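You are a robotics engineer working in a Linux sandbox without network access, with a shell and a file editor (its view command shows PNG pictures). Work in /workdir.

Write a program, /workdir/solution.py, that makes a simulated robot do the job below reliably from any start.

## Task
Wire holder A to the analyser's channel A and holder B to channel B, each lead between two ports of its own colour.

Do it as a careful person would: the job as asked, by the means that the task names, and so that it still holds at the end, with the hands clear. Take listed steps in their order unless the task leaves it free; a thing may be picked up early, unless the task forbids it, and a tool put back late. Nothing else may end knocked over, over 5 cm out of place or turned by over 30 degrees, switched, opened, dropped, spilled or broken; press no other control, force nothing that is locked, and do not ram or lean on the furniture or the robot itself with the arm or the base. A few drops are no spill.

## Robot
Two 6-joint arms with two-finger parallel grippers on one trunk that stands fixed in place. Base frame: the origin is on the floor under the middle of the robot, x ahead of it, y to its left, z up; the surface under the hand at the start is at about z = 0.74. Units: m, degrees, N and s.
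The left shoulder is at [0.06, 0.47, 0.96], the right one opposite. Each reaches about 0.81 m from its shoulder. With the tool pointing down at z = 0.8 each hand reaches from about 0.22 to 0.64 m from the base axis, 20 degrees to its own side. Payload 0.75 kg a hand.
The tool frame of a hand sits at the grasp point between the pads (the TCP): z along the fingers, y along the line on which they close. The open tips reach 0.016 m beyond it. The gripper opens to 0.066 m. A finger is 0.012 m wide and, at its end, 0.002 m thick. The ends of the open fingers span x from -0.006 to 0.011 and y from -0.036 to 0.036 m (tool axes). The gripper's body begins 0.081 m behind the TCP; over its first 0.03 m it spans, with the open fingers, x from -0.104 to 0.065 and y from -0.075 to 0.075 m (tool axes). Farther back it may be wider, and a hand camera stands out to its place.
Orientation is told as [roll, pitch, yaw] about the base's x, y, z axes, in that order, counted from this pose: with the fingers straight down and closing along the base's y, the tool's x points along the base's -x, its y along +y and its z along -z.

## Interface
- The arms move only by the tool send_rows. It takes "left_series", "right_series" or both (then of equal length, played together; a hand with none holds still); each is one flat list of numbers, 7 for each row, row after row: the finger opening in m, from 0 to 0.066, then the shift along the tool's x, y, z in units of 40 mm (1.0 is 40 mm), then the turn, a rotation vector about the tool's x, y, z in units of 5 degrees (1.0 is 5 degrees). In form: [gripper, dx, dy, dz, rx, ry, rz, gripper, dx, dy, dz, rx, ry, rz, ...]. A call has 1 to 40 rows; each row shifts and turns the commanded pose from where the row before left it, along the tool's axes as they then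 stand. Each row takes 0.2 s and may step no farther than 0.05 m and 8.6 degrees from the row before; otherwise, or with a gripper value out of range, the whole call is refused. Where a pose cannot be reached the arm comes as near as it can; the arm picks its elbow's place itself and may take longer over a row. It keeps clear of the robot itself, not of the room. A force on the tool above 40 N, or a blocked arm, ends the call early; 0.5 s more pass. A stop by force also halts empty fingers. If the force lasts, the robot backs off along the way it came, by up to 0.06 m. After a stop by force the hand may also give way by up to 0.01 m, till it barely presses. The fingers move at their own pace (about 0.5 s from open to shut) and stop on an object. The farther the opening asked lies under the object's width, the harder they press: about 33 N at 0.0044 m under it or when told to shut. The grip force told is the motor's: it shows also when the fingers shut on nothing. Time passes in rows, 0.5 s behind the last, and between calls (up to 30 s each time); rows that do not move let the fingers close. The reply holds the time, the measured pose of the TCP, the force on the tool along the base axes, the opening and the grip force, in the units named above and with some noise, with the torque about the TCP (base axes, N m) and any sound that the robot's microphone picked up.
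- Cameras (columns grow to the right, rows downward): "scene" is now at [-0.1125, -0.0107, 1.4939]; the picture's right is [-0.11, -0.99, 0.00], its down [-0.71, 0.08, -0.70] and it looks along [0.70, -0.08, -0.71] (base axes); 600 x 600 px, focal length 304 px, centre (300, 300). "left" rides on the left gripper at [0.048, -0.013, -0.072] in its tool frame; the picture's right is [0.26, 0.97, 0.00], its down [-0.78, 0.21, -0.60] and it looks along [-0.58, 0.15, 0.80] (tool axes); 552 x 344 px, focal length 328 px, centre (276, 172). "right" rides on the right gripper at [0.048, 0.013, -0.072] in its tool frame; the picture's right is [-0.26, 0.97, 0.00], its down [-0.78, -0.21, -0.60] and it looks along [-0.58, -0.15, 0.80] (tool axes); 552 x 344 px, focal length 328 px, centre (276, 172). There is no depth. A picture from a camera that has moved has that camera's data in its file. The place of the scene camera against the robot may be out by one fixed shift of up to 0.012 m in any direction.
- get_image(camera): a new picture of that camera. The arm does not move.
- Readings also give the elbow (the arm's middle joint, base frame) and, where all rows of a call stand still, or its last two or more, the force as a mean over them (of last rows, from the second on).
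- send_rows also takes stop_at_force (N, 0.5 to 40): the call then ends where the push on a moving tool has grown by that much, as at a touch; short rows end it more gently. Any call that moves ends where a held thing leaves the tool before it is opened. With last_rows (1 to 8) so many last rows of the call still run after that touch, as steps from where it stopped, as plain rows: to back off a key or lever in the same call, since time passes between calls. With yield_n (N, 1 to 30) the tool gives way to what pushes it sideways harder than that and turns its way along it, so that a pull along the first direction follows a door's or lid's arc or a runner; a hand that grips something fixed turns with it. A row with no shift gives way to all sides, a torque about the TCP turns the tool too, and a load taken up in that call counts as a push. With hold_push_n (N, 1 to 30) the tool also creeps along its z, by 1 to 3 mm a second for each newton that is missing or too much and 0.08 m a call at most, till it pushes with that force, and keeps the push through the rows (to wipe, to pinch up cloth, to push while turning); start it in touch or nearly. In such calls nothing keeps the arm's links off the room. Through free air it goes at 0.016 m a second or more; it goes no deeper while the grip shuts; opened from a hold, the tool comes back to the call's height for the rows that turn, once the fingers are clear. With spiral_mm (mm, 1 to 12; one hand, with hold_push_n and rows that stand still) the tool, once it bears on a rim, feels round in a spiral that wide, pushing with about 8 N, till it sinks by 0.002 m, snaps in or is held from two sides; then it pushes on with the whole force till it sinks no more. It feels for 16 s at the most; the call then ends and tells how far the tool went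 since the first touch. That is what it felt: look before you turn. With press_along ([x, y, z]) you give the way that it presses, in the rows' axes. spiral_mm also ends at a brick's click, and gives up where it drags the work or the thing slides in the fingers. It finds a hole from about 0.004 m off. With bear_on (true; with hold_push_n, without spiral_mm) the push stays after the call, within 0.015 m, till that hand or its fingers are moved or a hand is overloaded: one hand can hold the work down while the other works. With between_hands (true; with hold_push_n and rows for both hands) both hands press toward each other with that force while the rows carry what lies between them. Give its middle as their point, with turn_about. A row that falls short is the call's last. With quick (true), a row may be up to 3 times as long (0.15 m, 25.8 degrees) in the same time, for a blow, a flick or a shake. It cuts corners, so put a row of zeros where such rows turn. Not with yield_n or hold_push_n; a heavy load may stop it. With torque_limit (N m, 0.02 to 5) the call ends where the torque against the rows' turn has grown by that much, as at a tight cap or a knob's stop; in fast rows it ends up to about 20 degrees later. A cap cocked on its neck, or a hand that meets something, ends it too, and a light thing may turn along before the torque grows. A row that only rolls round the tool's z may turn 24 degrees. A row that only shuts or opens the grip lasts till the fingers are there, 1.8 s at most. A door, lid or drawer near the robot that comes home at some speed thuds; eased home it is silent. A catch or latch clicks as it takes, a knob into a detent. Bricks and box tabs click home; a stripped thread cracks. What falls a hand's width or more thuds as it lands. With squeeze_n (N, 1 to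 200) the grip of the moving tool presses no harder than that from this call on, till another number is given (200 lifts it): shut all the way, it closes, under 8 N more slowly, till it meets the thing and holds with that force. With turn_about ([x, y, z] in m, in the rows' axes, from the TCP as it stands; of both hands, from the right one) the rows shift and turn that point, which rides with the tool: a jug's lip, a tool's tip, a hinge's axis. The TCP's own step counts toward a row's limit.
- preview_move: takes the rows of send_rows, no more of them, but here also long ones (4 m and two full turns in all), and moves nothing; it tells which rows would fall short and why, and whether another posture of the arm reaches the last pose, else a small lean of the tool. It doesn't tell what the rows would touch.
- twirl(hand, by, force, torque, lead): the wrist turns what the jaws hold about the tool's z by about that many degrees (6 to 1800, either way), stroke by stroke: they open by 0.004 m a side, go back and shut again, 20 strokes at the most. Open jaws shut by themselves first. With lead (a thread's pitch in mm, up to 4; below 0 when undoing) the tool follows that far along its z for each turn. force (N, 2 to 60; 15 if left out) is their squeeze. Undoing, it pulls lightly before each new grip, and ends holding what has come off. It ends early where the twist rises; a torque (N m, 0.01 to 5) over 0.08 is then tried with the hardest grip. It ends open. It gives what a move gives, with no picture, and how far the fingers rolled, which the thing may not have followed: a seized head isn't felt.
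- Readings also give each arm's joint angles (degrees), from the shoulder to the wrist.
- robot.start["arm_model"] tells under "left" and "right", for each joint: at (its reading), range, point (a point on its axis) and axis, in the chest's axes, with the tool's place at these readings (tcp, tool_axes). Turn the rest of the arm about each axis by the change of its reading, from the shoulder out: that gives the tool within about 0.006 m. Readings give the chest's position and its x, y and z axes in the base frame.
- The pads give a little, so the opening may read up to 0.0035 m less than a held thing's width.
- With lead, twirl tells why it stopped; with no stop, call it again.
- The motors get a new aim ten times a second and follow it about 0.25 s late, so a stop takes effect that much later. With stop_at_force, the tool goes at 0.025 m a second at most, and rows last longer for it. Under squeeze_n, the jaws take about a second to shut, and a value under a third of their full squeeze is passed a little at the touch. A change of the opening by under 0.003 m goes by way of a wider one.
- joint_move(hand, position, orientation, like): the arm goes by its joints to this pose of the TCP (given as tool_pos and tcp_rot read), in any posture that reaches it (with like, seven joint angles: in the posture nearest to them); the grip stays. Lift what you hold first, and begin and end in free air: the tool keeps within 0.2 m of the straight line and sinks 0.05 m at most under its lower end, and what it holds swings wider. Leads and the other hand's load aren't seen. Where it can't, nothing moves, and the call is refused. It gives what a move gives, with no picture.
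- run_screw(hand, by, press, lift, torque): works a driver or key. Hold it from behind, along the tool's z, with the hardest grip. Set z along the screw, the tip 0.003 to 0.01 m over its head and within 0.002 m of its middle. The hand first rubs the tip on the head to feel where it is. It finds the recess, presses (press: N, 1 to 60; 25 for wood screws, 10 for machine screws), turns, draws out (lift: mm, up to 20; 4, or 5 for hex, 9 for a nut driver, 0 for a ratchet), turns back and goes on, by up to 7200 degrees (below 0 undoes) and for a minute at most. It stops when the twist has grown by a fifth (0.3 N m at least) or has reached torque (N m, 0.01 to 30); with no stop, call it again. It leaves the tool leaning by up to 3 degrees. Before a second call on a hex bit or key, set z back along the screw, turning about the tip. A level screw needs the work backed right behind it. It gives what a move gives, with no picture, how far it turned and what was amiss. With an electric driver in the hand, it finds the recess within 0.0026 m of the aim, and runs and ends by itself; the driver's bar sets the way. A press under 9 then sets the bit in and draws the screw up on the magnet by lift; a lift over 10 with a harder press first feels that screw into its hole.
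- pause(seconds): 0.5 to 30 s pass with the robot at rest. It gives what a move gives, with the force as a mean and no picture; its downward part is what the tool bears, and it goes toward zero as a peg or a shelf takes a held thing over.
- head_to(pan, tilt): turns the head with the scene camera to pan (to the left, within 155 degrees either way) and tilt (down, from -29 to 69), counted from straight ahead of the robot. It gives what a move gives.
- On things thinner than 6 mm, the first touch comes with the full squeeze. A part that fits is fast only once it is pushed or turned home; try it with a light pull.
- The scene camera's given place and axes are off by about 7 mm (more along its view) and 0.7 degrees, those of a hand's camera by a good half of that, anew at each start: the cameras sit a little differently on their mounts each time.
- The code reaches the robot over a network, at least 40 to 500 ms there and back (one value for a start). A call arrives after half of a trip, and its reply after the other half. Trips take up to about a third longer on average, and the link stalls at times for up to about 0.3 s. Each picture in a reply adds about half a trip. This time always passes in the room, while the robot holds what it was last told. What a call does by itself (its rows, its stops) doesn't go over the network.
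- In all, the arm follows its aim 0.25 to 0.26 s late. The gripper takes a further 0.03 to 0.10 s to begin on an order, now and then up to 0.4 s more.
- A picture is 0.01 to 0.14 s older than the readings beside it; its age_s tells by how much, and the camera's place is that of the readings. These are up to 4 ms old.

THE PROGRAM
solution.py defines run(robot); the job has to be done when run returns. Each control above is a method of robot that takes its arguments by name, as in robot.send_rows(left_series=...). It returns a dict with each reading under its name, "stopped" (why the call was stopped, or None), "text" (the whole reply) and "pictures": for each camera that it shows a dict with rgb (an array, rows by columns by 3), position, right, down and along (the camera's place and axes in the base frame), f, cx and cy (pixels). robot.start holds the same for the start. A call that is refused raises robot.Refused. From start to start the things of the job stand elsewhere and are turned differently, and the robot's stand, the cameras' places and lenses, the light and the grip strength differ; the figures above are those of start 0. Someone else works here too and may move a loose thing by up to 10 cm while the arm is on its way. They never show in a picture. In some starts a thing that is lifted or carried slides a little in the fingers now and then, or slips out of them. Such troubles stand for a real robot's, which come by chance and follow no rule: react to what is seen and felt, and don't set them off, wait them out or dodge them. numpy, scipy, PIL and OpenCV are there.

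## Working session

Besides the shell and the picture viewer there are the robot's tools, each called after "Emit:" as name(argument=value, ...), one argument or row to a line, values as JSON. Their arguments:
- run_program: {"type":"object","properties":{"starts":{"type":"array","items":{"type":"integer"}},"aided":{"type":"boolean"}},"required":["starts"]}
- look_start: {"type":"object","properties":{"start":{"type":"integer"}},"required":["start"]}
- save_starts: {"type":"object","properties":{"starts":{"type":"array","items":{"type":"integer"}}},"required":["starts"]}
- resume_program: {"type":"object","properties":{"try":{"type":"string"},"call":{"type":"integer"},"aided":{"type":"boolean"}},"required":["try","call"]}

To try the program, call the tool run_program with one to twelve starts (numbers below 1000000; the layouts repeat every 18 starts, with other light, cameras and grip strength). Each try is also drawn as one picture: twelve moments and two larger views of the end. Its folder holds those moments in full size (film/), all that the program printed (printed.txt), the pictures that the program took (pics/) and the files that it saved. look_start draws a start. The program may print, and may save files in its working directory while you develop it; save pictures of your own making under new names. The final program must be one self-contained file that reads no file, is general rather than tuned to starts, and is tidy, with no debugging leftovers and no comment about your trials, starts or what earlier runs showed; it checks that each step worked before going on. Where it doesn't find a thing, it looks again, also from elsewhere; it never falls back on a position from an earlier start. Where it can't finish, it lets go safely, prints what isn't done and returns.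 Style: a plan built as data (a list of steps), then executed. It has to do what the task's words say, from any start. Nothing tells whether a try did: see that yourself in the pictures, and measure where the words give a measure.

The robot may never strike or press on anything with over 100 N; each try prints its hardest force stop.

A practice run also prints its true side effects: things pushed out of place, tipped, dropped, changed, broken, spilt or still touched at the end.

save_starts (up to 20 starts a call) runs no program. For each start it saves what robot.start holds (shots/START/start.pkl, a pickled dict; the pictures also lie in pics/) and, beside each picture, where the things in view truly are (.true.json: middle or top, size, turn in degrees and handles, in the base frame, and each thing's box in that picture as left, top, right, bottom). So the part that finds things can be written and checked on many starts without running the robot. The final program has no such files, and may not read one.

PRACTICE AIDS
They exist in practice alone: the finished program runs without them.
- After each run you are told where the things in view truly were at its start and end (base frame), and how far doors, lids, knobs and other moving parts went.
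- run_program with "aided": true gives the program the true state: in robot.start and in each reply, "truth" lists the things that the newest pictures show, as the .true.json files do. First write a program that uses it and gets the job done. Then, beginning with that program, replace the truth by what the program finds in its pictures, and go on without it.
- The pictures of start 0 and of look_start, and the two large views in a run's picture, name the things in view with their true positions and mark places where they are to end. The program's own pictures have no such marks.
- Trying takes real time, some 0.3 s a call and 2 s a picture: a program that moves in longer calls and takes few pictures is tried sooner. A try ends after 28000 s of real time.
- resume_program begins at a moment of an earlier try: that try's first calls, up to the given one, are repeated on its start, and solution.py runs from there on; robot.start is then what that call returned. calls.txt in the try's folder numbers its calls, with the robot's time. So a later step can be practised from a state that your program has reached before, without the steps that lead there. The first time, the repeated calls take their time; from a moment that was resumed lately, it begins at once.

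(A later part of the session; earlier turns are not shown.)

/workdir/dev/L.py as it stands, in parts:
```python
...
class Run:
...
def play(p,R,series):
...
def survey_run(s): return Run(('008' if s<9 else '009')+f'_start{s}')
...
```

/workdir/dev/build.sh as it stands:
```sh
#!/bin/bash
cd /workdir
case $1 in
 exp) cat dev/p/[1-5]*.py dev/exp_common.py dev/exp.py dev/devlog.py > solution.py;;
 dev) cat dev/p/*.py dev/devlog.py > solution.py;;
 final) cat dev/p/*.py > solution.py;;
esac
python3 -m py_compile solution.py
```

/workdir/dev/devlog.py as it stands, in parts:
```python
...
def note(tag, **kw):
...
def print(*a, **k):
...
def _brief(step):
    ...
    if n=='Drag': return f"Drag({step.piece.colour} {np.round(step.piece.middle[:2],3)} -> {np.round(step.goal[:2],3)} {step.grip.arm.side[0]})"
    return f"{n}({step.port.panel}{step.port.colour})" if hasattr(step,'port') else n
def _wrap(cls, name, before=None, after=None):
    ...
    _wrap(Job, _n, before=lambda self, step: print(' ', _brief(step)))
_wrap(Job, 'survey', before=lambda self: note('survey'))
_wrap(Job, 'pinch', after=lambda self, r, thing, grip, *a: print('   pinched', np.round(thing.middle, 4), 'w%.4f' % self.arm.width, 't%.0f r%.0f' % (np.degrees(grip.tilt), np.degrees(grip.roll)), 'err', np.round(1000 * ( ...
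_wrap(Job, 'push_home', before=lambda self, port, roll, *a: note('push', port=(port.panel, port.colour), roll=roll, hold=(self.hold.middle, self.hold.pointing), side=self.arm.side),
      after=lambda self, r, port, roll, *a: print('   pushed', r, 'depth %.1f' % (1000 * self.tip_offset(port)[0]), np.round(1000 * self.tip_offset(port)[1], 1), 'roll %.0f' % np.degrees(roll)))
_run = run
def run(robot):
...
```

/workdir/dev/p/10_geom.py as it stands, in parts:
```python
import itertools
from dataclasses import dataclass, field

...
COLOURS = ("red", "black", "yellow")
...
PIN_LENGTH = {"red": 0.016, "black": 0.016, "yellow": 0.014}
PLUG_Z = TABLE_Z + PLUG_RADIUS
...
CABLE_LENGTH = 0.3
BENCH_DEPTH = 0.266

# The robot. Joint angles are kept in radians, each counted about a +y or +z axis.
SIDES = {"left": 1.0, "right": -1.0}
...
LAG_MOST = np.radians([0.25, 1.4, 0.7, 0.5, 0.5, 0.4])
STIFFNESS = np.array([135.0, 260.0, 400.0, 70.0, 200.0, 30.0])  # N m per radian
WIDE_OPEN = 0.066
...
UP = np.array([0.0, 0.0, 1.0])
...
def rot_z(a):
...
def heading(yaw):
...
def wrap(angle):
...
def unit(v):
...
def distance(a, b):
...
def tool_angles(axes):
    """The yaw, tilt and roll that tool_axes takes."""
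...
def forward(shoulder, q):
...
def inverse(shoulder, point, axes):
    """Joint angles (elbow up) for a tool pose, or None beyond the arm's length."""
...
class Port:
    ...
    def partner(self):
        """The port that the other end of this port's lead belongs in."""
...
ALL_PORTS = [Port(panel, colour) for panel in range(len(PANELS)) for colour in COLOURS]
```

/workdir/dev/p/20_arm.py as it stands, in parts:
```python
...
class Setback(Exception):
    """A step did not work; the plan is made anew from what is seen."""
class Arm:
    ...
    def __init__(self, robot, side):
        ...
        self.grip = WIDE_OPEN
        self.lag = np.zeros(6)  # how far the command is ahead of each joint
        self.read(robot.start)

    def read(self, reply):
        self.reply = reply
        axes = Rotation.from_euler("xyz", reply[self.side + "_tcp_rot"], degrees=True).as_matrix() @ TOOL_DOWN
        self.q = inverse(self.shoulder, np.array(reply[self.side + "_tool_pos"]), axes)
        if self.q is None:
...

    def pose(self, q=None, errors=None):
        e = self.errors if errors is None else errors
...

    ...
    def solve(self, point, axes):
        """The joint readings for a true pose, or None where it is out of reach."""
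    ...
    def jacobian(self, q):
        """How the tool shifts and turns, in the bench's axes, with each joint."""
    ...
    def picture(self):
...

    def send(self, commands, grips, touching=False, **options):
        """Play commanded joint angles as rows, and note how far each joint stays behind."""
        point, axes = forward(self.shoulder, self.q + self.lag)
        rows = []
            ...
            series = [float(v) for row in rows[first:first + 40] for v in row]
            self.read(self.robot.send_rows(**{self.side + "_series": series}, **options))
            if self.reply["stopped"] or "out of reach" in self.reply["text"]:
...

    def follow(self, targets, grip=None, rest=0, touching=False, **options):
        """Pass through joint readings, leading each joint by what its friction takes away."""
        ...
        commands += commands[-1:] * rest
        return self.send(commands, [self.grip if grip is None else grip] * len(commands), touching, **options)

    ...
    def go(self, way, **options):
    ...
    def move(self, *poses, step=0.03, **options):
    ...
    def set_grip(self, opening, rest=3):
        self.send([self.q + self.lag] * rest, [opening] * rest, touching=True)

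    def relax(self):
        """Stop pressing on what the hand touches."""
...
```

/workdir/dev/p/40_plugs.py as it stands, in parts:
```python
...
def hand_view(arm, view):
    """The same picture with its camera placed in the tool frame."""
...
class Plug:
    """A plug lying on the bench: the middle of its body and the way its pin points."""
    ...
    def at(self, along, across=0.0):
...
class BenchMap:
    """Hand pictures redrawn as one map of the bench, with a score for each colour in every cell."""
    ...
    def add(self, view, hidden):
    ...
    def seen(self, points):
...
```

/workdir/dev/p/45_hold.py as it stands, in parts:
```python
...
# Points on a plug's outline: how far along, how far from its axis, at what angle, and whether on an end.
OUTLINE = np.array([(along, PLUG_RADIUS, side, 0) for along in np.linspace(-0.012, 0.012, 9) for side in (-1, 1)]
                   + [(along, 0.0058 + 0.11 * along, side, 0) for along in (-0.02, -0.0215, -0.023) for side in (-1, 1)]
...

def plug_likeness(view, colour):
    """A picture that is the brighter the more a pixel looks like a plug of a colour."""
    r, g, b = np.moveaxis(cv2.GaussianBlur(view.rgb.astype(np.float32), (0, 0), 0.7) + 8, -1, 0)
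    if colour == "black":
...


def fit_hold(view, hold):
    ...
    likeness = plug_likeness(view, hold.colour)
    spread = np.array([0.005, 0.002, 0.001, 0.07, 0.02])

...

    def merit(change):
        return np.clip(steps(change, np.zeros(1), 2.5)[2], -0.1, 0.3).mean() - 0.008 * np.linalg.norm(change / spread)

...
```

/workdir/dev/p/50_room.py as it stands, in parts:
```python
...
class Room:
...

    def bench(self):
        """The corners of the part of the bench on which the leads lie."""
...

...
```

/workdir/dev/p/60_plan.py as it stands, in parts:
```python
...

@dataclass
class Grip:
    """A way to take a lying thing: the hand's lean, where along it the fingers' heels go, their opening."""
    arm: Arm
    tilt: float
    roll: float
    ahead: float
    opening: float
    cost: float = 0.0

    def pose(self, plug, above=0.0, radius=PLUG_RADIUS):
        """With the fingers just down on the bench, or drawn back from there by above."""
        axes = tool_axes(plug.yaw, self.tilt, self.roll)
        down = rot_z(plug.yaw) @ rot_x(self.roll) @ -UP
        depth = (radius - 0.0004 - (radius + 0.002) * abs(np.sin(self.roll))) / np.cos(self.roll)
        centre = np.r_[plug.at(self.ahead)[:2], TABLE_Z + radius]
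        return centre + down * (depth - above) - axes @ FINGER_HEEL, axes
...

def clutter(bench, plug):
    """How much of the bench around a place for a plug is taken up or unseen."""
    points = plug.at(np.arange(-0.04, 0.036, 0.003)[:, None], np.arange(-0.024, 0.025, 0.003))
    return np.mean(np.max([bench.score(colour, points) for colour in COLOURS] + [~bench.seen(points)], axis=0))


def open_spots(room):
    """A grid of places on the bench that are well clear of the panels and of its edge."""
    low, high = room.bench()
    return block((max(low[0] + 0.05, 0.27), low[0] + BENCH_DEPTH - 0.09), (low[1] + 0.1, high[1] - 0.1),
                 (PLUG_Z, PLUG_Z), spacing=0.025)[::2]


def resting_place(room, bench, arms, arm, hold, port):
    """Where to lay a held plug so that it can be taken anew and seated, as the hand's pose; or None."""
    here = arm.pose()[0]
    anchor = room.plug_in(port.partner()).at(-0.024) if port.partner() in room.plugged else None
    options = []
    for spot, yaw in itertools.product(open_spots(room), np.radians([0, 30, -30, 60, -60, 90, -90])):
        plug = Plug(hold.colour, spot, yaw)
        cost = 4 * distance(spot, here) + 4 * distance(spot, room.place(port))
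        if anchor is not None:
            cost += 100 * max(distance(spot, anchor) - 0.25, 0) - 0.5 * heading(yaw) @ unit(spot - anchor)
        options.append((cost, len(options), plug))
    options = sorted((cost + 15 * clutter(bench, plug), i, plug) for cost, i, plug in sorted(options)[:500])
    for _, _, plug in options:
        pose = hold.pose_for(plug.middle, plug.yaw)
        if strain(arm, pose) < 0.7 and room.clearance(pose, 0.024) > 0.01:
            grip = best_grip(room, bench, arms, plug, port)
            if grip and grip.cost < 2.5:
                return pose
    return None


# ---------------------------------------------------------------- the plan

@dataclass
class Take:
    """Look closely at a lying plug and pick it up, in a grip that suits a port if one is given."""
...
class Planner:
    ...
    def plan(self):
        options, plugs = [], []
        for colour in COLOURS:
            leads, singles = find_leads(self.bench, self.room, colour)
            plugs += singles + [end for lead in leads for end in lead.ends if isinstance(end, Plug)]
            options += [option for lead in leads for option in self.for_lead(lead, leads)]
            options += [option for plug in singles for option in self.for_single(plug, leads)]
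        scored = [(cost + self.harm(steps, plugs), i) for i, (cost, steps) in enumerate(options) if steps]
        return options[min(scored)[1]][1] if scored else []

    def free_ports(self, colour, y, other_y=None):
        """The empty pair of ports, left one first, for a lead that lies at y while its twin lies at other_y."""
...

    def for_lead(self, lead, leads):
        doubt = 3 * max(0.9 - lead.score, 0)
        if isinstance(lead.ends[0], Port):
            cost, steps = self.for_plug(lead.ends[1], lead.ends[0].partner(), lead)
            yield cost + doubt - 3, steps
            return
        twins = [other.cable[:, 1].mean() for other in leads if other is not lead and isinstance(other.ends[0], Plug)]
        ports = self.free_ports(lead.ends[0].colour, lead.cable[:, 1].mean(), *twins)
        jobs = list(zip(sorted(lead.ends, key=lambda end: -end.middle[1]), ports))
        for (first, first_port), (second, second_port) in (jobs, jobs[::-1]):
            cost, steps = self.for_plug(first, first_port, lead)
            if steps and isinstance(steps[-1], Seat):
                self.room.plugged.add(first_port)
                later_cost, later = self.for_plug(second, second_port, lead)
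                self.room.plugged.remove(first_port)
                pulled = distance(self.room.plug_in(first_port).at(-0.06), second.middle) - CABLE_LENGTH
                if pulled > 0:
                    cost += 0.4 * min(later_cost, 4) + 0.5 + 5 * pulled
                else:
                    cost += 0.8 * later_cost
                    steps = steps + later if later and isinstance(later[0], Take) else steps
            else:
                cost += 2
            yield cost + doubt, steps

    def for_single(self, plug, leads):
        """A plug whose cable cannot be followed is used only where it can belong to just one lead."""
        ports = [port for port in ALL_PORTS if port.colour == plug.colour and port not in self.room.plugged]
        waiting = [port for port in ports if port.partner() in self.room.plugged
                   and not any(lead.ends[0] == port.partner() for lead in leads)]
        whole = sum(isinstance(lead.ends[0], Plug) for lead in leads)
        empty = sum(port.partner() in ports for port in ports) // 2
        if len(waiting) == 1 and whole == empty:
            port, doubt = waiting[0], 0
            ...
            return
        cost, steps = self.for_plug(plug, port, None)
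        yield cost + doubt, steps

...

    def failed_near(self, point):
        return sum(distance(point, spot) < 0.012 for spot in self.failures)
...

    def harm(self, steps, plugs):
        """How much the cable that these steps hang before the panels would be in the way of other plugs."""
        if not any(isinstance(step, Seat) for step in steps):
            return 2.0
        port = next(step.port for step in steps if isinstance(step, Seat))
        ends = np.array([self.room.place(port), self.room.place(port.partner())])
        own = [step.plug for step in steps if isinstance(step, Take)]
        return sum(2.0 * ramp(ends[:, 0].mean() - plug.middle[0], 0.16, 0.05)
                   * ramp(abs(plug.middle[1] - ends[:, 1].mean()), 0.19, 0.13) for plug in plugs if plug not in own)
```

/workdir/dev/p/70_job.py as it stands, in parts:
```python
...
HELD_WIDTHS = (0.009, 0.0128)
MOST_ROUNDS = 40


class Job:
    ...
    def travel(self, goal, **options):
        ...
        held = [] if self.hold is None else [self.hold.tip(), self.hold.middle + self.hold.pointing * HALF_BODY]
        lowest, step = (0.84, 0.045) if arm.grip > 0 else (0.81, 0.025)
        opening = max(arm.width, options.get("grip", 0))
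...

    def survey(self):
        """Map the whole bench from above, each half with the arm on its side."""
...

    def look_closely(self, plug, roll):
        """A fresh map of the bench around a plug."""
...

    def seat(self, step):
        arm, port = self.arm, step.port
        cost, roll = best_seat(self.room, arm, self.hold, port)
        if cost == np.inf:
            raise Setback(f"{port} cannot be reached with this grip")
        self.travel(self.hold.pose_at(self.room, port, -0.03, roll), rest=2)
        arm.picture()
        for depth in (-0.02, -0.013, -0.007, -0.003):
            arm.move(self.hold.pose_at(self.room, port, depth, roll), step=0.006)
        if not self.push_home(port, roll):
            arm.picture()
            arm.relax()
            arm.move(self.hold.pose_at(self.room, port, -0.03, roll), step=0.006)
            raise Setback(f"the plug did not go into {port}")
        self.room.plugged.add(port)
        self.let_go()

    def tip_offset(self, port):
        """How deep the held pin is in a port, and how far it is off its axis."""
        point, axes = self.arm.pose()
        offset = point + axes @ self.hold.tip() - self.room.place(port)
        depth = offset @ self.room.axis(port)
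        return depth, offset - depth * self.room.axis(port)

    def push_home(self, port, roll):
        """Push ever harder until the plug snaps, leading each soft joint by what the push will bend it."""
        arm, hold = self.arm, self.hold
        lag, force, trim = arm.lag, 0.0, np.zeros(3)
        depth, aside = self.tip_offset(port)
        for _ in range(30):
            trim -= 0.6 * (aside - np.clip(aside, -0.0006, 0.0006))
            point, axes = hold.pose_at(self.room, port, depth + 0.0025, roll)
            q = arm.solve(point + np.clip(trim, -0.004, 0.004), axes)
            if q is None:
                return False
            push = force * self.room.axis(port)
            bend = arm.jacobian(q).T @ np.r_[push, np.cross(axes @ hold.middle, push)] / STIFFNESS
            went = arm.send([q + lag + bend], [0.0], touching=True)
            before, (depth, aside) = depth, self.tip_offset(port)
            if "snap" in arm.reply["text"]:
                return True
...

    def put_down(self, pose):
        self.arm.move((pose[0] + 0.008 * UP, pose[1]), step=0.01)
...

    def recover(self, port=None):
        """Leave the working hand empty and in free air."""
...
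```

```bash
cd /workdir/dev; python3 - <<'E'
def sub(path, old, new, count=1):
    s=open(path).read(); assert old in s, (path, old[:50]); open(path,'w').write(s.replace(old,new,count))
def between(path, a, b, new):
    s=open(path).read(); i=s.index(a); j=s.index(b,i) if b else len(s); open(path,'w').write(s[:i]+new+s[j:])
sub('p/10_geom.py','from dataclasses import dataclass, field','from dataclasses import dataclass')
# hold
between('p/45_hold.py','OUTLINE = ','\n\ndef plug_likeness','''OUTLINE = np.array([(along, 0.00575, side, 0) for along in np.linspace(-0.012, 0.012, 9) for side in (-1, 1)]
                   + [(along, 0.0054 + 0.11 * along, side, 0) for along in (-0.02, -0.0215, -0.023) for side in (-1, 1)]
                   + [(0.0139, 0.0055, angle, 1) for angle in np.linspace(-1.2, 1.2, 12)]
                   + [(-0.0139, 0.0055, side * angle, 1) for angle in (1.8, 2.0, 2.2) for side in (-1, 1)])
''')
sub('p/45_hold.py','[0.005, 0.002, 0.001, 0.07, 0.02]','[0.004, 0.001, 0.0008, 0.025, 0.015]')
sub('p/45_hold.py','- 0.008 * np.linalg.norm(change / spread)','- 0.004 * np.linalg.norm(change / spread)')
# arm
sub('p/20_arm.py','''        self.read(robot.start)
''','''        self.heard_pop = False  # a plug pops when it is pulled out of its port
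        self.read(robot.start)
''')
sub('p/20_arm.py','''        self.reply = reply
''','''        self.reply = reply
        self.heard_pop |= self.heard("pop")
''')
sub('p/20_arm.py','''    def pose(self, q=None''','''    def heard(self, sound):
        return sound in self.reply.get("text", "").partition("heard:")[2]

    def pose(self, q=None''')
# room
sub('p/50_room.py','''    def bench(self):''','''    def under_loops(self, point, side):
        """From 0 at its rim to 1, how far a point lies in the place where the leads of side 0 or 1 hang when wired."""
        one, other = self.panels[2 * side:2 * side + 2]
        local = (point - (one.middle + other.middle) / 2) @ rot_z((one.yaw + other.yaw) / 2)
        return max(1 - np.linalg.norm(local[:2] / LOOP_REACH, 4), 0.0)

    def overhung(self, point, own=None):
        """Whether a lead, other than the one in a port, may already hang over a point."""
        return any(self.under_loops(point, port.panel // 2) for port in self.plugged if port != own)

    def bench(self):''')
sub('p/10_geom.py','BENCH_DEPTH = 0.266\n','BENCH_DEPTH = 0.266\nLOOP_REACH = (0.14, 0.178)  # out from the panels and to each side, with room for the fingers\n')
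# plan
between('p/60_plan.py','def clutter(','# ---------------------------------------------------------------- the plan','''def clutter(bench, plug):
    """How much of the bench around a place for a plug is taken up or unseen."""
    shares = []
    for back, front, aside in ((0.04, 0.036, 0.024), (0.024, 0.03, 0.012)):
        points = plug.at(np.arange(-back, front, 0.003)[:, None], np.arange(-aside, aside + 0.001, 0.003))
        shares.append(np.mean(np.max([bench.score(c, points) for c in COLOURS] + [~bench.seen(points)], axis=0)))
    return sum(shares)


def open_spots(room):
    """A grid of places on the bench that are well clear of the panels, of hanging leads and of its edge."""
    low, high = room.bench()
    spots = block((max(low[0] + 0.045, 0.25), low[0] + BENCH_DEPTH - 0.07), (low[1] + 0.08, high[1] - 0.08),
                  (PLUG_Z, PLUG_Z), spacing=0.018)[::2]
    return [spot for spot in spots if not any(room.under_loops(spot + [0.012, 0, 0], side) for side in (0, 1))]


def resting_place(room, bench, arms, arm, hold, origin, port, anchor):
    """Where to lay a held plug, whose cable comes from an anchor, so that it can be taken anew; or None."""
    options = []
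    for spot, yaw in itertools.product(open_spots(room), np.radians([0, 30, -30, 60, -60, 90, -90])):
        cost = 4 * distance(spot, origin) + 3 * distance(spot, room.place(port))
        cost += 0.3 * abs(wrap(yaw - tool_angles(arm.pose()[1])[0])) * (anchor is None)
        if anchor is not None:
            cost += 40 * max(distance(spot, anchor) - 0.27, 0) + 10 * max(0.13 - distance(spot, anchor), 0)
            cost -= heading(yaw) @ unit(spot - anchor)
        options.append((cost, len(options), Plug(hold.colour, spot, yaw)))
    options = sorted((cost + 12 * clutter(bench, plug), i, plug) for cost, i, plug in sorted(options)[:700])
    for _, _, plug in options[:250]:
        pose = hold.pose_for(plug.middle, plug.yaw)
        if strain(arm, pose) < 0.7 and room.clearance(pose, 0.024) > 0.01:
            grip = best_grip(room, bench, arms, plug, port)
            if grip and grip.cost < 2.5:
                return plug
    return None


''')
between('p/60_plan.py','@dataclass\nclass LayDown','@dataclass\nclass Drag','''@dataclass
class PushHome:
    """Grip a plug that stands out of its port by a gap, and push it until it snaps home."""
    port: Port
    gap: float


@dataclass
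class LayDown:
    """Put the held plug, whose cable comes from an anchor, in an open place where it can be taken for a port."""
    port: Port
    anchor: np.ndarray
    place: Plug = None


''')
between('p/60_plan.py','        scored = [(cost + self.harm','    def free_ports','''        options = [(cost + self.harm(steps, plugs), steps) for cost, steps in options if steps]
        for _, steps in sorted(options, key=lambda option: option[0]):
            if not isinstance(steps[-1], LayDown) or self.find_place(*steps):
                return steps
        return []

    def find_place(self, take, lay_down):
        hold = Hold.of(take.plug, take.grip.pose(take.plug))
        lay_down.place = resting_place(self.room, self.bench, self.arms, take.grip.arm, hold, take.plug.middle,
                                       lay_down.port, lay_down.anchor)
        return lay_down.place

''')
between('p/60_plan.py','    def for_lead(','    def for_single','''    def for_lead(self, lead, leads):
        doubt = 3 * max(0.9 - lead.score, 0)
        if isinstance(lead.ends[0], Port):
            for cost, steps in self.for_plug(lead.ends[1], lead.ends[0].partner(), lead):
                yield cost + doubt - 3, steps
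            return
        twins = [other.cable[:, 1].mean() for other in leads if other is not lead and isinstance(other.ends[0], Plug)]
        ports = self.free_ports(lead.ends[0].colour, lead.cable[:, 1].mean(), *twins)
        jobs = list(zip(sorted(lead.ends, key=lambda end: -end.middle[1]), ports))
        for (first, first_port), (second, second_port) in (jobs, jobs[::-1]):
            for cost, steps in self.for_plug(first, first_port, lead):
                if isinstance(steps[-1], Seat):
                    later_cost, later = self.follow_up(first_port, second, second_port)
                    yield cost + doubt + later_cost, steps + later
                else:
                    yield cost + doubt + 2, steps

    def follow_up(self, first_port, plug, port):
        """The cost of going on with a lead's second plug, and the steps for it if it will stay where it is."""
        anchor = self.room.plug_in(first_port).at(-0.06)
        pulled = distance(anchor, plug.middle) - CABLE_LENGTH
        overhung = self.room.overhung(plug.middle + max(pulled, 0) * unit(anchor - plug.middle))
        self.room.plugged.add(first_port)
        grip = best_grip(self.room, self.bench, self.arms, plug, port)
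        self.room.plugged.remove(first_port)
        cost = min(grip.cost if grip else np.inf, 4) + self.trouble(plug)
        if pulled > 0:
            return 0.4 * cost + 0.5 + 5 * pulled + 4 * overhung, []
        if overhung or cost >= 4:
            return 0.8 * cost + 4 * overhung, []
        return 0.8 * cost, [Take(plug, grip, port), Seat(port)]

''')
between('p/60_plan.py','        cost, steps = self.for_plug(plug, port, None)','    def failed_near','''        for cost, steps in self.for_plug(plug, port, None):
            yield cost + doubt, steps

    def for_plug(self, plug, port, lead):
        """The ways to get on with one plug, each as its cost and its steps."""
        options = []
        grip = best_grip(self.room, self.bench, self.arms, plug, port)
        if grip:
            options.append((grip.cost + self.trouble(plug), [Take(plug, grip, port), Seat(port)]))
        in_the_way = max(self.room.under_loops(plug.middle, side) for side in (0, 1))
        if not grip or grip.cost > 2 or in_the_way:
            grip = best_grip(self.room, self.bench, self.arms, plug)
            anchor = lead and lead.cable[0 if plug is lead.ends[1] else -1]
            if grip:
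                options.append((grip.cost + self.trouble(plug) + 2 + in_the_way,
                                [Take(plug, grip), LayDown(port, anchor)]))
        if lead and all(cost > 4 for cost, _ in options):
            options += self.drags(plug, lead)
        return options

    def trouble(self, plug):
        return 12 * covering(self.bench, plug) + 2.5 * self.failed_near(plug.middle)

''')
between('p/60_plan.py','    def harm(',None,'''    def harm(self, steps, plugs):
        """The cost of hanging a cable over other plugs, or of moving a plug without need."""
        seats = [step for step in steps if isinstance(step, Seat)]
        if not seats:
            return 1.0
        own = next(lead.ends for lead in self.leads + [Lead((steps[0].plug,), None, 0)] if steps[0].plug in lead.ends)
        return sum(10.0 for plug in plugs
                   if plug not in own and self.room.under_loops(plug.middle, seats[0].port.panel // 2))


''')
sub('p/60_plan.py','''        options, plugs = [], []
''','''        options, plugs, self.leads = [], [], []
''')
sub('p/60_plan.py','''            plugs += singles''','''            self.leads += leads
            plugs += singles''')
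# job
sub('p/70_job.py','MOST_ROUNDS = 40\n','''MOST_ROUNDS = 45
# Where the pin is aimed, to the left and up, each time that it has missed the hole.
AIMS = np.array([(0, 0), (0, 2.2), (0, -2.2), (2, 0), (-2, 0), (0, 4.5), (0, -4.5)]) / 1000
# Pushes, in newtons ahead, to the left and up; the next one is tried whenever the plug does not go on.
ENTERING = [(0, 0, 0), (4, 0, 0), (8, 0, 0), (8, 0, 4), (8, 0, -4), (8, 4, 0), (8, -4, 0), (12, 0, 0)]
SNAPPING = [(6, 0, 0), (11, 0, 0), (15, 0, 0), (18, 0, 0), (18, 0, 6), (18, 0, -6), (18, 6, 0), (18, -6, 0),
            (22, 0, 0), (22, -5, 5), (22, 5, -5), (22, -5, -5), (22, 5, 5), (26, 0, 0)]
ENTERED = 0.0065
''')
sub('p/70_job.py','(0.84, 0.045) if arm.grip > 0 else (0.81, 0.025)','(0.84, 0.045) if arm.grip > 0 else (0.82, 0.025)')
between('p/70_job.py','    def survey(self):','    def look_closely','''    def survey(self, shift=0.0):
        """Map the whole bench from above, each half with the arm on its side; a shift gives other viewpoints."""
        low, high = self.room.bench()
        self.bench = BenchMap(low, high)
        targets = [np.array([low[0] + 0.15 + abs(shift) / 2, y + shift, PLUG_Z])
                   for y in np.linspace(low[1] + 0.11, high[1] - 0.12, 6)]
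        leans = sorted(itertools.product((0, -15, -30, -45), (-28, -18, -8, 2), (0, -10, -20, -30, 10, 20, 30)),
                       key=lambda lean: np.hypot(lean[1] + 32, lean[2]) + 0.4 * abs(lean[0]))
        for arm in sorted(self.arms, key=lambda arm: arm is not self.arm):
            self.use(arm)
            for target in sorted((t for t in targets if (t[1] + 0.03) * arm.sign > 0), key=lambda t: t[1] * arm.sign):
                pose = self.vantage(target, np.radians(leans) * [arm.sign, 1, arm.sign], (0.4, 0.34))
                if pose:
                    view = self.look_from(pose)
                    self.bench.add(view, self.hidden(view))

    def inspect(self):
        """Look at every plug that was seated; note those that are out and plan a push for those not quite home."""
        steps = []
        leans = sorted(itertools.product((0, -15, 15, -30), (-25, -12, 0, 12), (0, -12, 12, -24)),
                       key=lambda lean: np.hypot(lean[1] + 15, lean[2]) + 0.6 * abs(lean[0]))
        for index in sorted({port.panel for port in self.room.plugged}, reverse=self.arm.sign < 0):
            self.use(self.arms[index // 2])
            target = self.room.plug_in(Port(index, COLOURS[1])).middle
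            pose = self.vantage(target, np.radians(leans) * [self.arm.sign, 1, self.arm.sign], (0.23, 0.28), 200)
            view = pose and self.look_from(pose)
            for port in [port for port in self.room.plugged if view and port.panel == index]:
                gap = seating_gap(view, self.room, port)
        for arm in self.arms:
            arm.heard_pop = False
        return steps

''')
between('p/70_job.py','    def seat(self','    def put_down','''    def seat(self, step):
        for aim in AIMS:
            roll = self.line_up(step.port, aim)
            if self.push(step.port, roll, ENTERING, ENTERED, aim):
                return self.finish(step.port, roll)
            self.back_off(step.port, roll)
        raise Setback(f"the pin does not find the hole of {step.port}")

    def hover(self, port, roll):
        point, axes = self.hold.pose_at(self.room, port, -0.022, roll)
        return point + 0.014 * UP, axes

    def roll_for(self, port):
        cost, roll = best_seat(self.room, self.arm, self.hold, port)
        if cost == np.inf:
            raise Setback(f"{port} cannot be reached with this grip")
        return roll

    def look_at_hold(self):
        """See where in the fingers the plug now is."""
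        hold, share = fit_hold(hand_view(self.arm, self.arm.picture()), self.hold)
        if self.arm.width < HELD_WIDTHS[0] or share < 0.4:
            raise Setback(f"the {hold.colour} plug is not seen to sit in the fingers")
        self.hold = hold

    def line_up(self, port, aim):
        """Bring the held pin to just before a port, from above and without turning back; tell the hand's roll."""
        hover = self.hover(port, self.roll_for(port))
        if distance(hover[0], self.arm.pose()[0]) > 0.012:
            self.travel(hover, rest=2)
        self.look_at_hold()
        roll = self.roll_for(port)
        for depth, above in ((-0.016, 0.007), (-0.011, 0.002), (-0.007, 0.0), (-0.003, 0.0)):
            point, axes = self.hold.pose_at(self.room, port, depth, roll)
            self.arm.move((point + [0.0, aim[0], aim[1] + above], axes), step=0.006)
        return roll

    def back_off(self, port, roll):
        self.arm.relax()
        self.arm.move(self.hold.pose_at(self.room, port, -0.006, roll), self.hover(port, roll), step=0.006, rest=2)

    def tip_offset(self, port):
        """How deep the held pin is in a port, and how far it is off its axis."""
        point, axes = self.arm.pose()
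        offset = point + axes @ self.hold.tip() - self.room.place(port)
        depth = offset @ self.room.axis(port)
        return depth, offset - depth * self.room.axis(port)

    def push(self, port, roll, pushes, goal=np.inf, aim=(0.0, 0.0)):
        """Push the plug to a depth, or until it snaps, leading each soft joint by what the push will bend it."""
        arm, hold = self.arm, self.hold
        pushes, shift, most = list(pushes), np.array([0.0, *aim]), np.inf
        depth, aside = self.tip_offset(port)
        while pushes and depth < PIN_LENGTH[hold.colour] + 0.005:
            if depth < 0.0:
                miss = aside - [0.0, *aim]
                shift -= 0.6 * (miss - np.clip(miss, -0.0006, 0.0006))
            point, axes = hold.pose_at(self.room, port, depth + 0.0025, roll)
            q = arm.solve(point + shift, axes)
            if q is None:
                return False
            force = rot_z(self.room.panels[port.panel].yaw) @ np.minimum(pushes[0], most)
            bend = arm.jacobian(q).T @ np.r_[force, np.cross(axes @ hold.middle, force)] / STIFFNESS
            lag = arm.lag
            went = arm.send([q + lag + bend], [0.0], touching=True)
            arm.lag, arm.bend = lag, arm.lag - lag
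            before, (depth, aside) = depth, self.tip_offset(port)
            if arm.heard("snap") or depth > goal:
                return True
            if not went:
                return False
            if np.linalg.norm(arm.force) > 33:
                most = min(most, pushes[0][0])
            if depth - before < 0.001:
                pushes.pop(0)
        return False

    def finish(self, port, roll):
        """Push a plug that has entered until it snaps; where it jams, let it straighten itself and grip it anew."""
        grip = self.hold
        for tries_left in (2, 1, 0):
            if self.arm.heard("snap") or self.push(port, roll, SNAPPING):
                self.room.plugged.add(port)
                return self.let_go()
            self.arm.relax()
            self.look_at_hold()
            depth = self.tip_offset(port)[0]
            if depth < ENTERED or not tries_left:
                break
            self.arm.set_grip(0.019)
            self.grip_in_port(port, grip, depth, roll)
        self.back_off(port, roll)
        raise Setback(f"the plug does not snap into {port}")

    def grip_in_port(self, port, hold, depth, roll):
        """Shut the fingers on a plug that sticks in a port, coming up to it the way that it is to go."""
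        for short in (0.007, 0.003, 0.0):
            self.arm.move(hold.pose_at(self.room, port, depth - short, roll), step=0.006)
        self.arm.set_grip(0.0, 5)
        self.hold = hold
        if self.arm.width < HELD_WIDTHS[0]:
            raise Setback(f"the plug is no longer in {port}")

    def lay_down(self, step):
        pose = self.hold.pose_for(step.place.middle, step.place.yaw)
        self.travel((pose[0] + HOVER * UP, pose[1]))
        self.put_down(pose)

''')
between('p/70_job.py','    def recover(',None,'''    def recover(self, port):
        """Leave the working hand empty and in free air; a plug that it holds is laid in the open."""
        arm = self.arm
        if self.hold and port and arm.width > HELD_WIDTHS[0]:
            anchor = self.room.plug_in(port.partner()).at(-0.024) if port.partner() in self.room.plugged else None
            place = resting_place(self.room, self.bench, self.arms, arm, self.hold, arm.pose()[0], port, anchor)
            if place:
                return self.lay_down(LayDown(port, anchor, place))
        if arm.grip < WIDE_OPEN:
            self.let_go()

    def next_steps(self):
        """A plan from a fresh look at the ports and the bench; empty if nothing more can be done."""
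        if len(self.room.plugged) == len(ALL_PORTS) or any(arm.heard_pop for arm in self.arms):
            steps = self.inspect()
            if steps or len(self.room.plugged) == len(ALL_PORTS):
                return steps
        for shift in (0.0, 0.07, -0.07):
            self.survey(shift)
            steps = Planner(self.room, self.bench, self.arms, self.failures).plan()
            if steps:
                return steps
        return []

    def wire(self):
        actions = {Take: self.take, Seat: self.seat, LayDown: self.lay_down, Drag: self.drag}
        for _ in range(MOST_ROUNDS):
            step = None
            try:
                plan = self.next_steps()
                if not plan:
                    return
                for step in plan:
                    actions[type(step)](step)
            except Setback as setback:
                print(f"Planning anew: {setback}.")
                try:
                    self.recover(getattr(step, "port", None))
                except Setback as setback:
                    print(f"Letting go: {setback}.")
                    self.let_go()


def run(robot):
    job = Job(robot)
    job.locate_panels()
    job.calibrate()
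    job.wire()
    job.travel(job.park_pose(job.arm))
    print("Not done:", [str(port) for port in ALL_PORTS if port not in job.room.plugged])


''')
open('p/50_room.py','a').write('''
def seating_gap(view, room, port):
    """How far a plug stands out of its port in a picture, or None if there is no plug in it."""
    seated = Hold(port.colour, room.plug_in(port).middle, room.axis(port))
    plug, share = fit_hold(view, seated)
    return (seated.middle - plug.middle) @ room.axis(port) if share > 0.4 else None


''')
E
grep -n "arm.bend" p/*.py
```

```text
p/70_job.py:251:            arm.lag, arm.bend = lag, arm.lag - lag
```

```bash
cd /workdir/dev; python3 - <<'E'
from L import *
r=Run('010_start3')
for side in ('left',):
    a=r.arms[side]; a.read(r.log[0][2]); p,R=forward(a.shoulder,a.q); out=[]
    for n,(name,kw,d) in enumerate(r.log):
        if name=='send_rows' and side+'_series' in kw:
            p,R=play(p,R,kw[side+'_series']); a.read(d)
            if d['stopped']: p,R=forward(a.shoulder,a.q)
            out.append((n,np.degrees(wrap(inverse(a.shoulder,p,R)-a.q)).round(1)))
    for o in out[:6]+out[20:200:14]: print(*o)
E
```

```text
1 [-0.4 -0.9  0.3  0.8  0.4 -0.5]
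4 [-0.2  1.3 -0.8  0.5 -0.5 -0.3]
6 [-0.2  0.5  0.1  0.2 -0.2 -0.4]
8 [-0.   0.8  0.6  0.2 -0.5 -0.1]
10 [-0.2  1.2  0.2  0.1  0.1 -0.5]
12 [ 0.   0.8 -0.2  0.4 -0.2 -0.6]
215 [ 0.  -0.2  0.3  0.9 -1.  -0.1]
355 [-0.2  1.1 -0.9  0.8  0.  -0.4]
370 [ 0.7  0.6 -1.   0.3  0.1  0.1]
443 [-0.3  0.3 -0.1 -0.4  0.5 -0.5]
461 [ 0.3  1.  -0.6 -0.1 -0.1  0.2]
475 [ 1.2  0.7 -0.8  1.1 -0.5 -0.2]
490 [-0.1 -1.9  0.6 -0.   0.1  0.3]
505 [ 2.2  0.2 -0.2  0.9 -1.5 -0.5]
522 [-2.6 -1.3  0.4  1.9  0.1 -2.8]
547 [-0.1  1.4 -1.1  0.4  0.8 -0.3]
562 [-0.3  0.   0.   0.4  0.  -1. ]
588 [-0.3 -1.   0.3  0.3 -0.2 -0.6]
603 [-0.2  0.2 -0.4  0.3  0.1 -0.2]
```

```bash
cd /workdir/dev; cat > ed.py <<'E'
def sub(path, old, new, count=1):
    path='/workdir/dev/'+path
    s=open(path).read(); assert old in s, (path, old[:50]); open(path,'w').write(s.replace(old,new,count))
def between(path, a, b, new):
    path='/workdir/dev/'+path
    s=open(path).read(); i=s.index(a); j=s.index(b,i) if b else len(s); open(path,'w').write(s[:i]+new+s[j:])
E
python3 - <<'E'
from ed import *
sub('p/20_arm.py','''        self.lag = np.zeros(6)  # how far the command is ahead of each joint
''','''        self.lag = np.zeros(6)  # how far friction kept each joint behind in the last free move
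''')
sub('p/20_arm.py','''        self.read(robot.start)
''','''        self.read(robot.start)
        self.command = self.q
''')
sub('p/20_arm.py','forward(self.shoulder, self.q + self.lag)','forward(self.shoulder, self.command)')
sub('p/20_arm.py','''                self.lag = np.zeros(6)
                return False
        self.lag = wrap(commands[-1] - self.q)
        if not touching:
            self.lag = np.clip(self.lag, -LAG_MOST, LAG_MOST)
''','''                self.command = self.q
                return False
        self.command = commands[-1]
        if not touching:
            self.lag = np.clip(wrap(self.command - self.q), -LAG_MOST, LAG_MOST)
''')
sub('p/20_arm.py','self.send([self.q + self.lag] * rest','self.send([self.command] * rest')
sub('p/20_arm.py','grip=None, rest=0, touching=False, **options):','grip=None, rest=0):')
sub('p/20_arm.py','* len(commands), touching, **options)','* len(commands))')
sub('p/20_arm.py','def send(self, commands, grips, touching=False, **options):','def send(self, commands, grips, touching=False):')
sub('p/20_arm.py','series}, **options))','series}))')
sub('p/70_job.py','''            lag = arm.lag
            went = arm.send([q + lag + bend], [0.0], touching=True)
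            arm.lag, arm.bend = lag, arm.lag - lag
''','''            went = arm.send([q + arm.lag + bend], [0.0], touching=True)
''')
sub('p/70_job.py','arm.heard("snap") or depth > goal','arm.heard("snap") or depth > goal')
s=open('devlog.py').read()
i=s.index("_wrap(Job, 'push_home'")
s=s[:i]+'''_wrap(Job, 'push', before=lambda self, port, roll, pushes, *a: note('push' if pushes is ENTERING else 'snap', port=(port.panel, port.colour), roll=roll, hold=(self.hold.middle, self.hold.pointing), side=self.arm.side),
      after=lambda self, r, port, roll, pushes, *a: (r and pushes is ENTERING) or print('   pushed', r, 'enter' if pushes is ENTERING else 'snap', 'depth %.1f' % (1000 * self.tip_offset(port)[0]), np.round(1000 * self.tip_offset(port)[1][1:], 1), 'roll %.0f' % np.degrees(roll), 'F', self.arm.force.round(0)))
_fit = fit_hold
def fit_hold(view, hold):
    h, share = _fit(view, hold); d = h.middle - hold.middle
    print('   fit', hold.colour, '%.2f' % share, 'along %.1f across %.1f side %.1f pitch %.1f' % (1000 * d @ hold.pointing, 1000 * d @ np.cross(hold.pointing, [0, 1, 0]), 1000 * d[1], np.degrees(np.cross(hold.pointing, h.pointing)[1])))
    return h, share
'''+s[s.index("_run = run",i):]
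s=s.replace("""    return f"{n}({step.port.panel}""","""    if n=='LayDown': return f"LayDown({np.round(step.place.middle[:2],3)} yaw{np.degrees(step.place.yaw):.0f})"
    return f"{n}({step.port.panel}""").replace("before=lambda self: note('survey')","before=lambda self, *a: note('survey')")
open('devlog.py','w').write(s)
E
cat > t_plan.py <<'E'
from t_map import *
def brief(st):
    n=type(st).__name__
    if n=='Take': return 'T(%s %s %.2f,%.2f t%.0f r%.0f c%.1f)'%(st.grip.arm.side[0],st.plug.colour[0],*st.plug.middle[:2],np.degrees(st.grip.tilt),np.degrees(st.grip.roll),st.grip.cost)
    if n=='Drag': return 'D(%s %.2f,%.2f->%.2f,%.2f)'%(st.piece.colour[0],*st.piece.middle[:2],*st.goal[:2])
    if n=='LayDown': return 'L(%.2f,%.2f,%.0f)'%(*st.place.middle[:2],np.degrees(st.place.yaw))
    return n[0]+str(st.port.panel)
def one(s):
    r=survey_run(s); m=make(r); arms=list(r.arms.values()); t0=time.time()
    pl=Planner(r.room,m,arms,[]).plan()
    return f'{s} '+' '.join(map(brief,pl))+' %.1fs'%(time.time()-t0)
if __name__=='__main__':
    from multiprocessing import Pool
    print(*Pool(6).map(one,[s for s in range(18) if s!=9]),sep='\n')
E
nproc; python3 t_plan.py; ./build.sh dev
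```

```text
2
0 T(l y 0.41,0.32 t18 r0 c0.0) S0 T(l y 0.43,-0.00 t26 r0 c0.9) S1 3.2s
1 T(l b 0.40,0.24 t18 r0 c0.0) L(0.36,0.19,90) 7.2s
2 T(l y 0.53,0.17 t18 r-8 c0.6) S0 T(r y 0.48,-0.15 t18 r8 c0.3) S1 2.7s
3 T(r b 0.35,-0.25 t18 r0 c0.1) L(0.30,-0.32,90) 7.1s
4 T(r b 0.43,-0.14 t18 r-8 c0.3) S2 T(r b 0.48,-0.47 t26 r15 c1.5) S3 3.0s
5 T(r b 0.44,-0.61 t11 r0 c0.2) S3 T(r b 0.42,-0.28 t26 r-8 c0.6) S2 3.4s
6 T(r b 0.42,-0.13 t18 r0 c0.0) L(0.37,-0.23,90) 9.5s
7 T(r r 0.39,-0.37 t18 r0 c0.3) L(0.35,-0.32,-90) 6.5s
8 T(r b 0.36,-0.39 t18 r0 c0.1) L(0.27,-0.29,-90) 7.4s
10 T(l y 0.40,0.14 t18 r-8 c0.4) L(0.30,0.09,90) 7.2s
11 T(r b 0.36,-0.06 t18 r0 c0.0) S2 T(r b 0.42,-0.38 t11 r0 c0.3) S3 8.6s
12 T(l b 0.33,0.03 t18 r0 c0.0) L(0.30,0.08,-90) 7.0s
13 T(l y 0.44,0.32 t18 r0 c0.0) S0 T(r y 0.47,-0.00 t5 r27 c2.9) S1 3.8s
14 T(l y 0.38,0.39 t18 r0 c0.0) S0 T(l y 0.35,0.06 t18 r0 c0.1) S1 3.5s
15 T(r b 0.38,-0.10 t18 r0 c0.2) L(0.30,-0.07,-90) 4.3s
16 T(r b 0.51,-0.55 t11 r0 c0.2) S3 T(r b 0.51,-0.23 t5 r-15 c1.2) S2 1.6s
17 T(r b 0.36,-0.13 t18 r0 c0.0) L(0.30,-0.17,90) 2.0s
```

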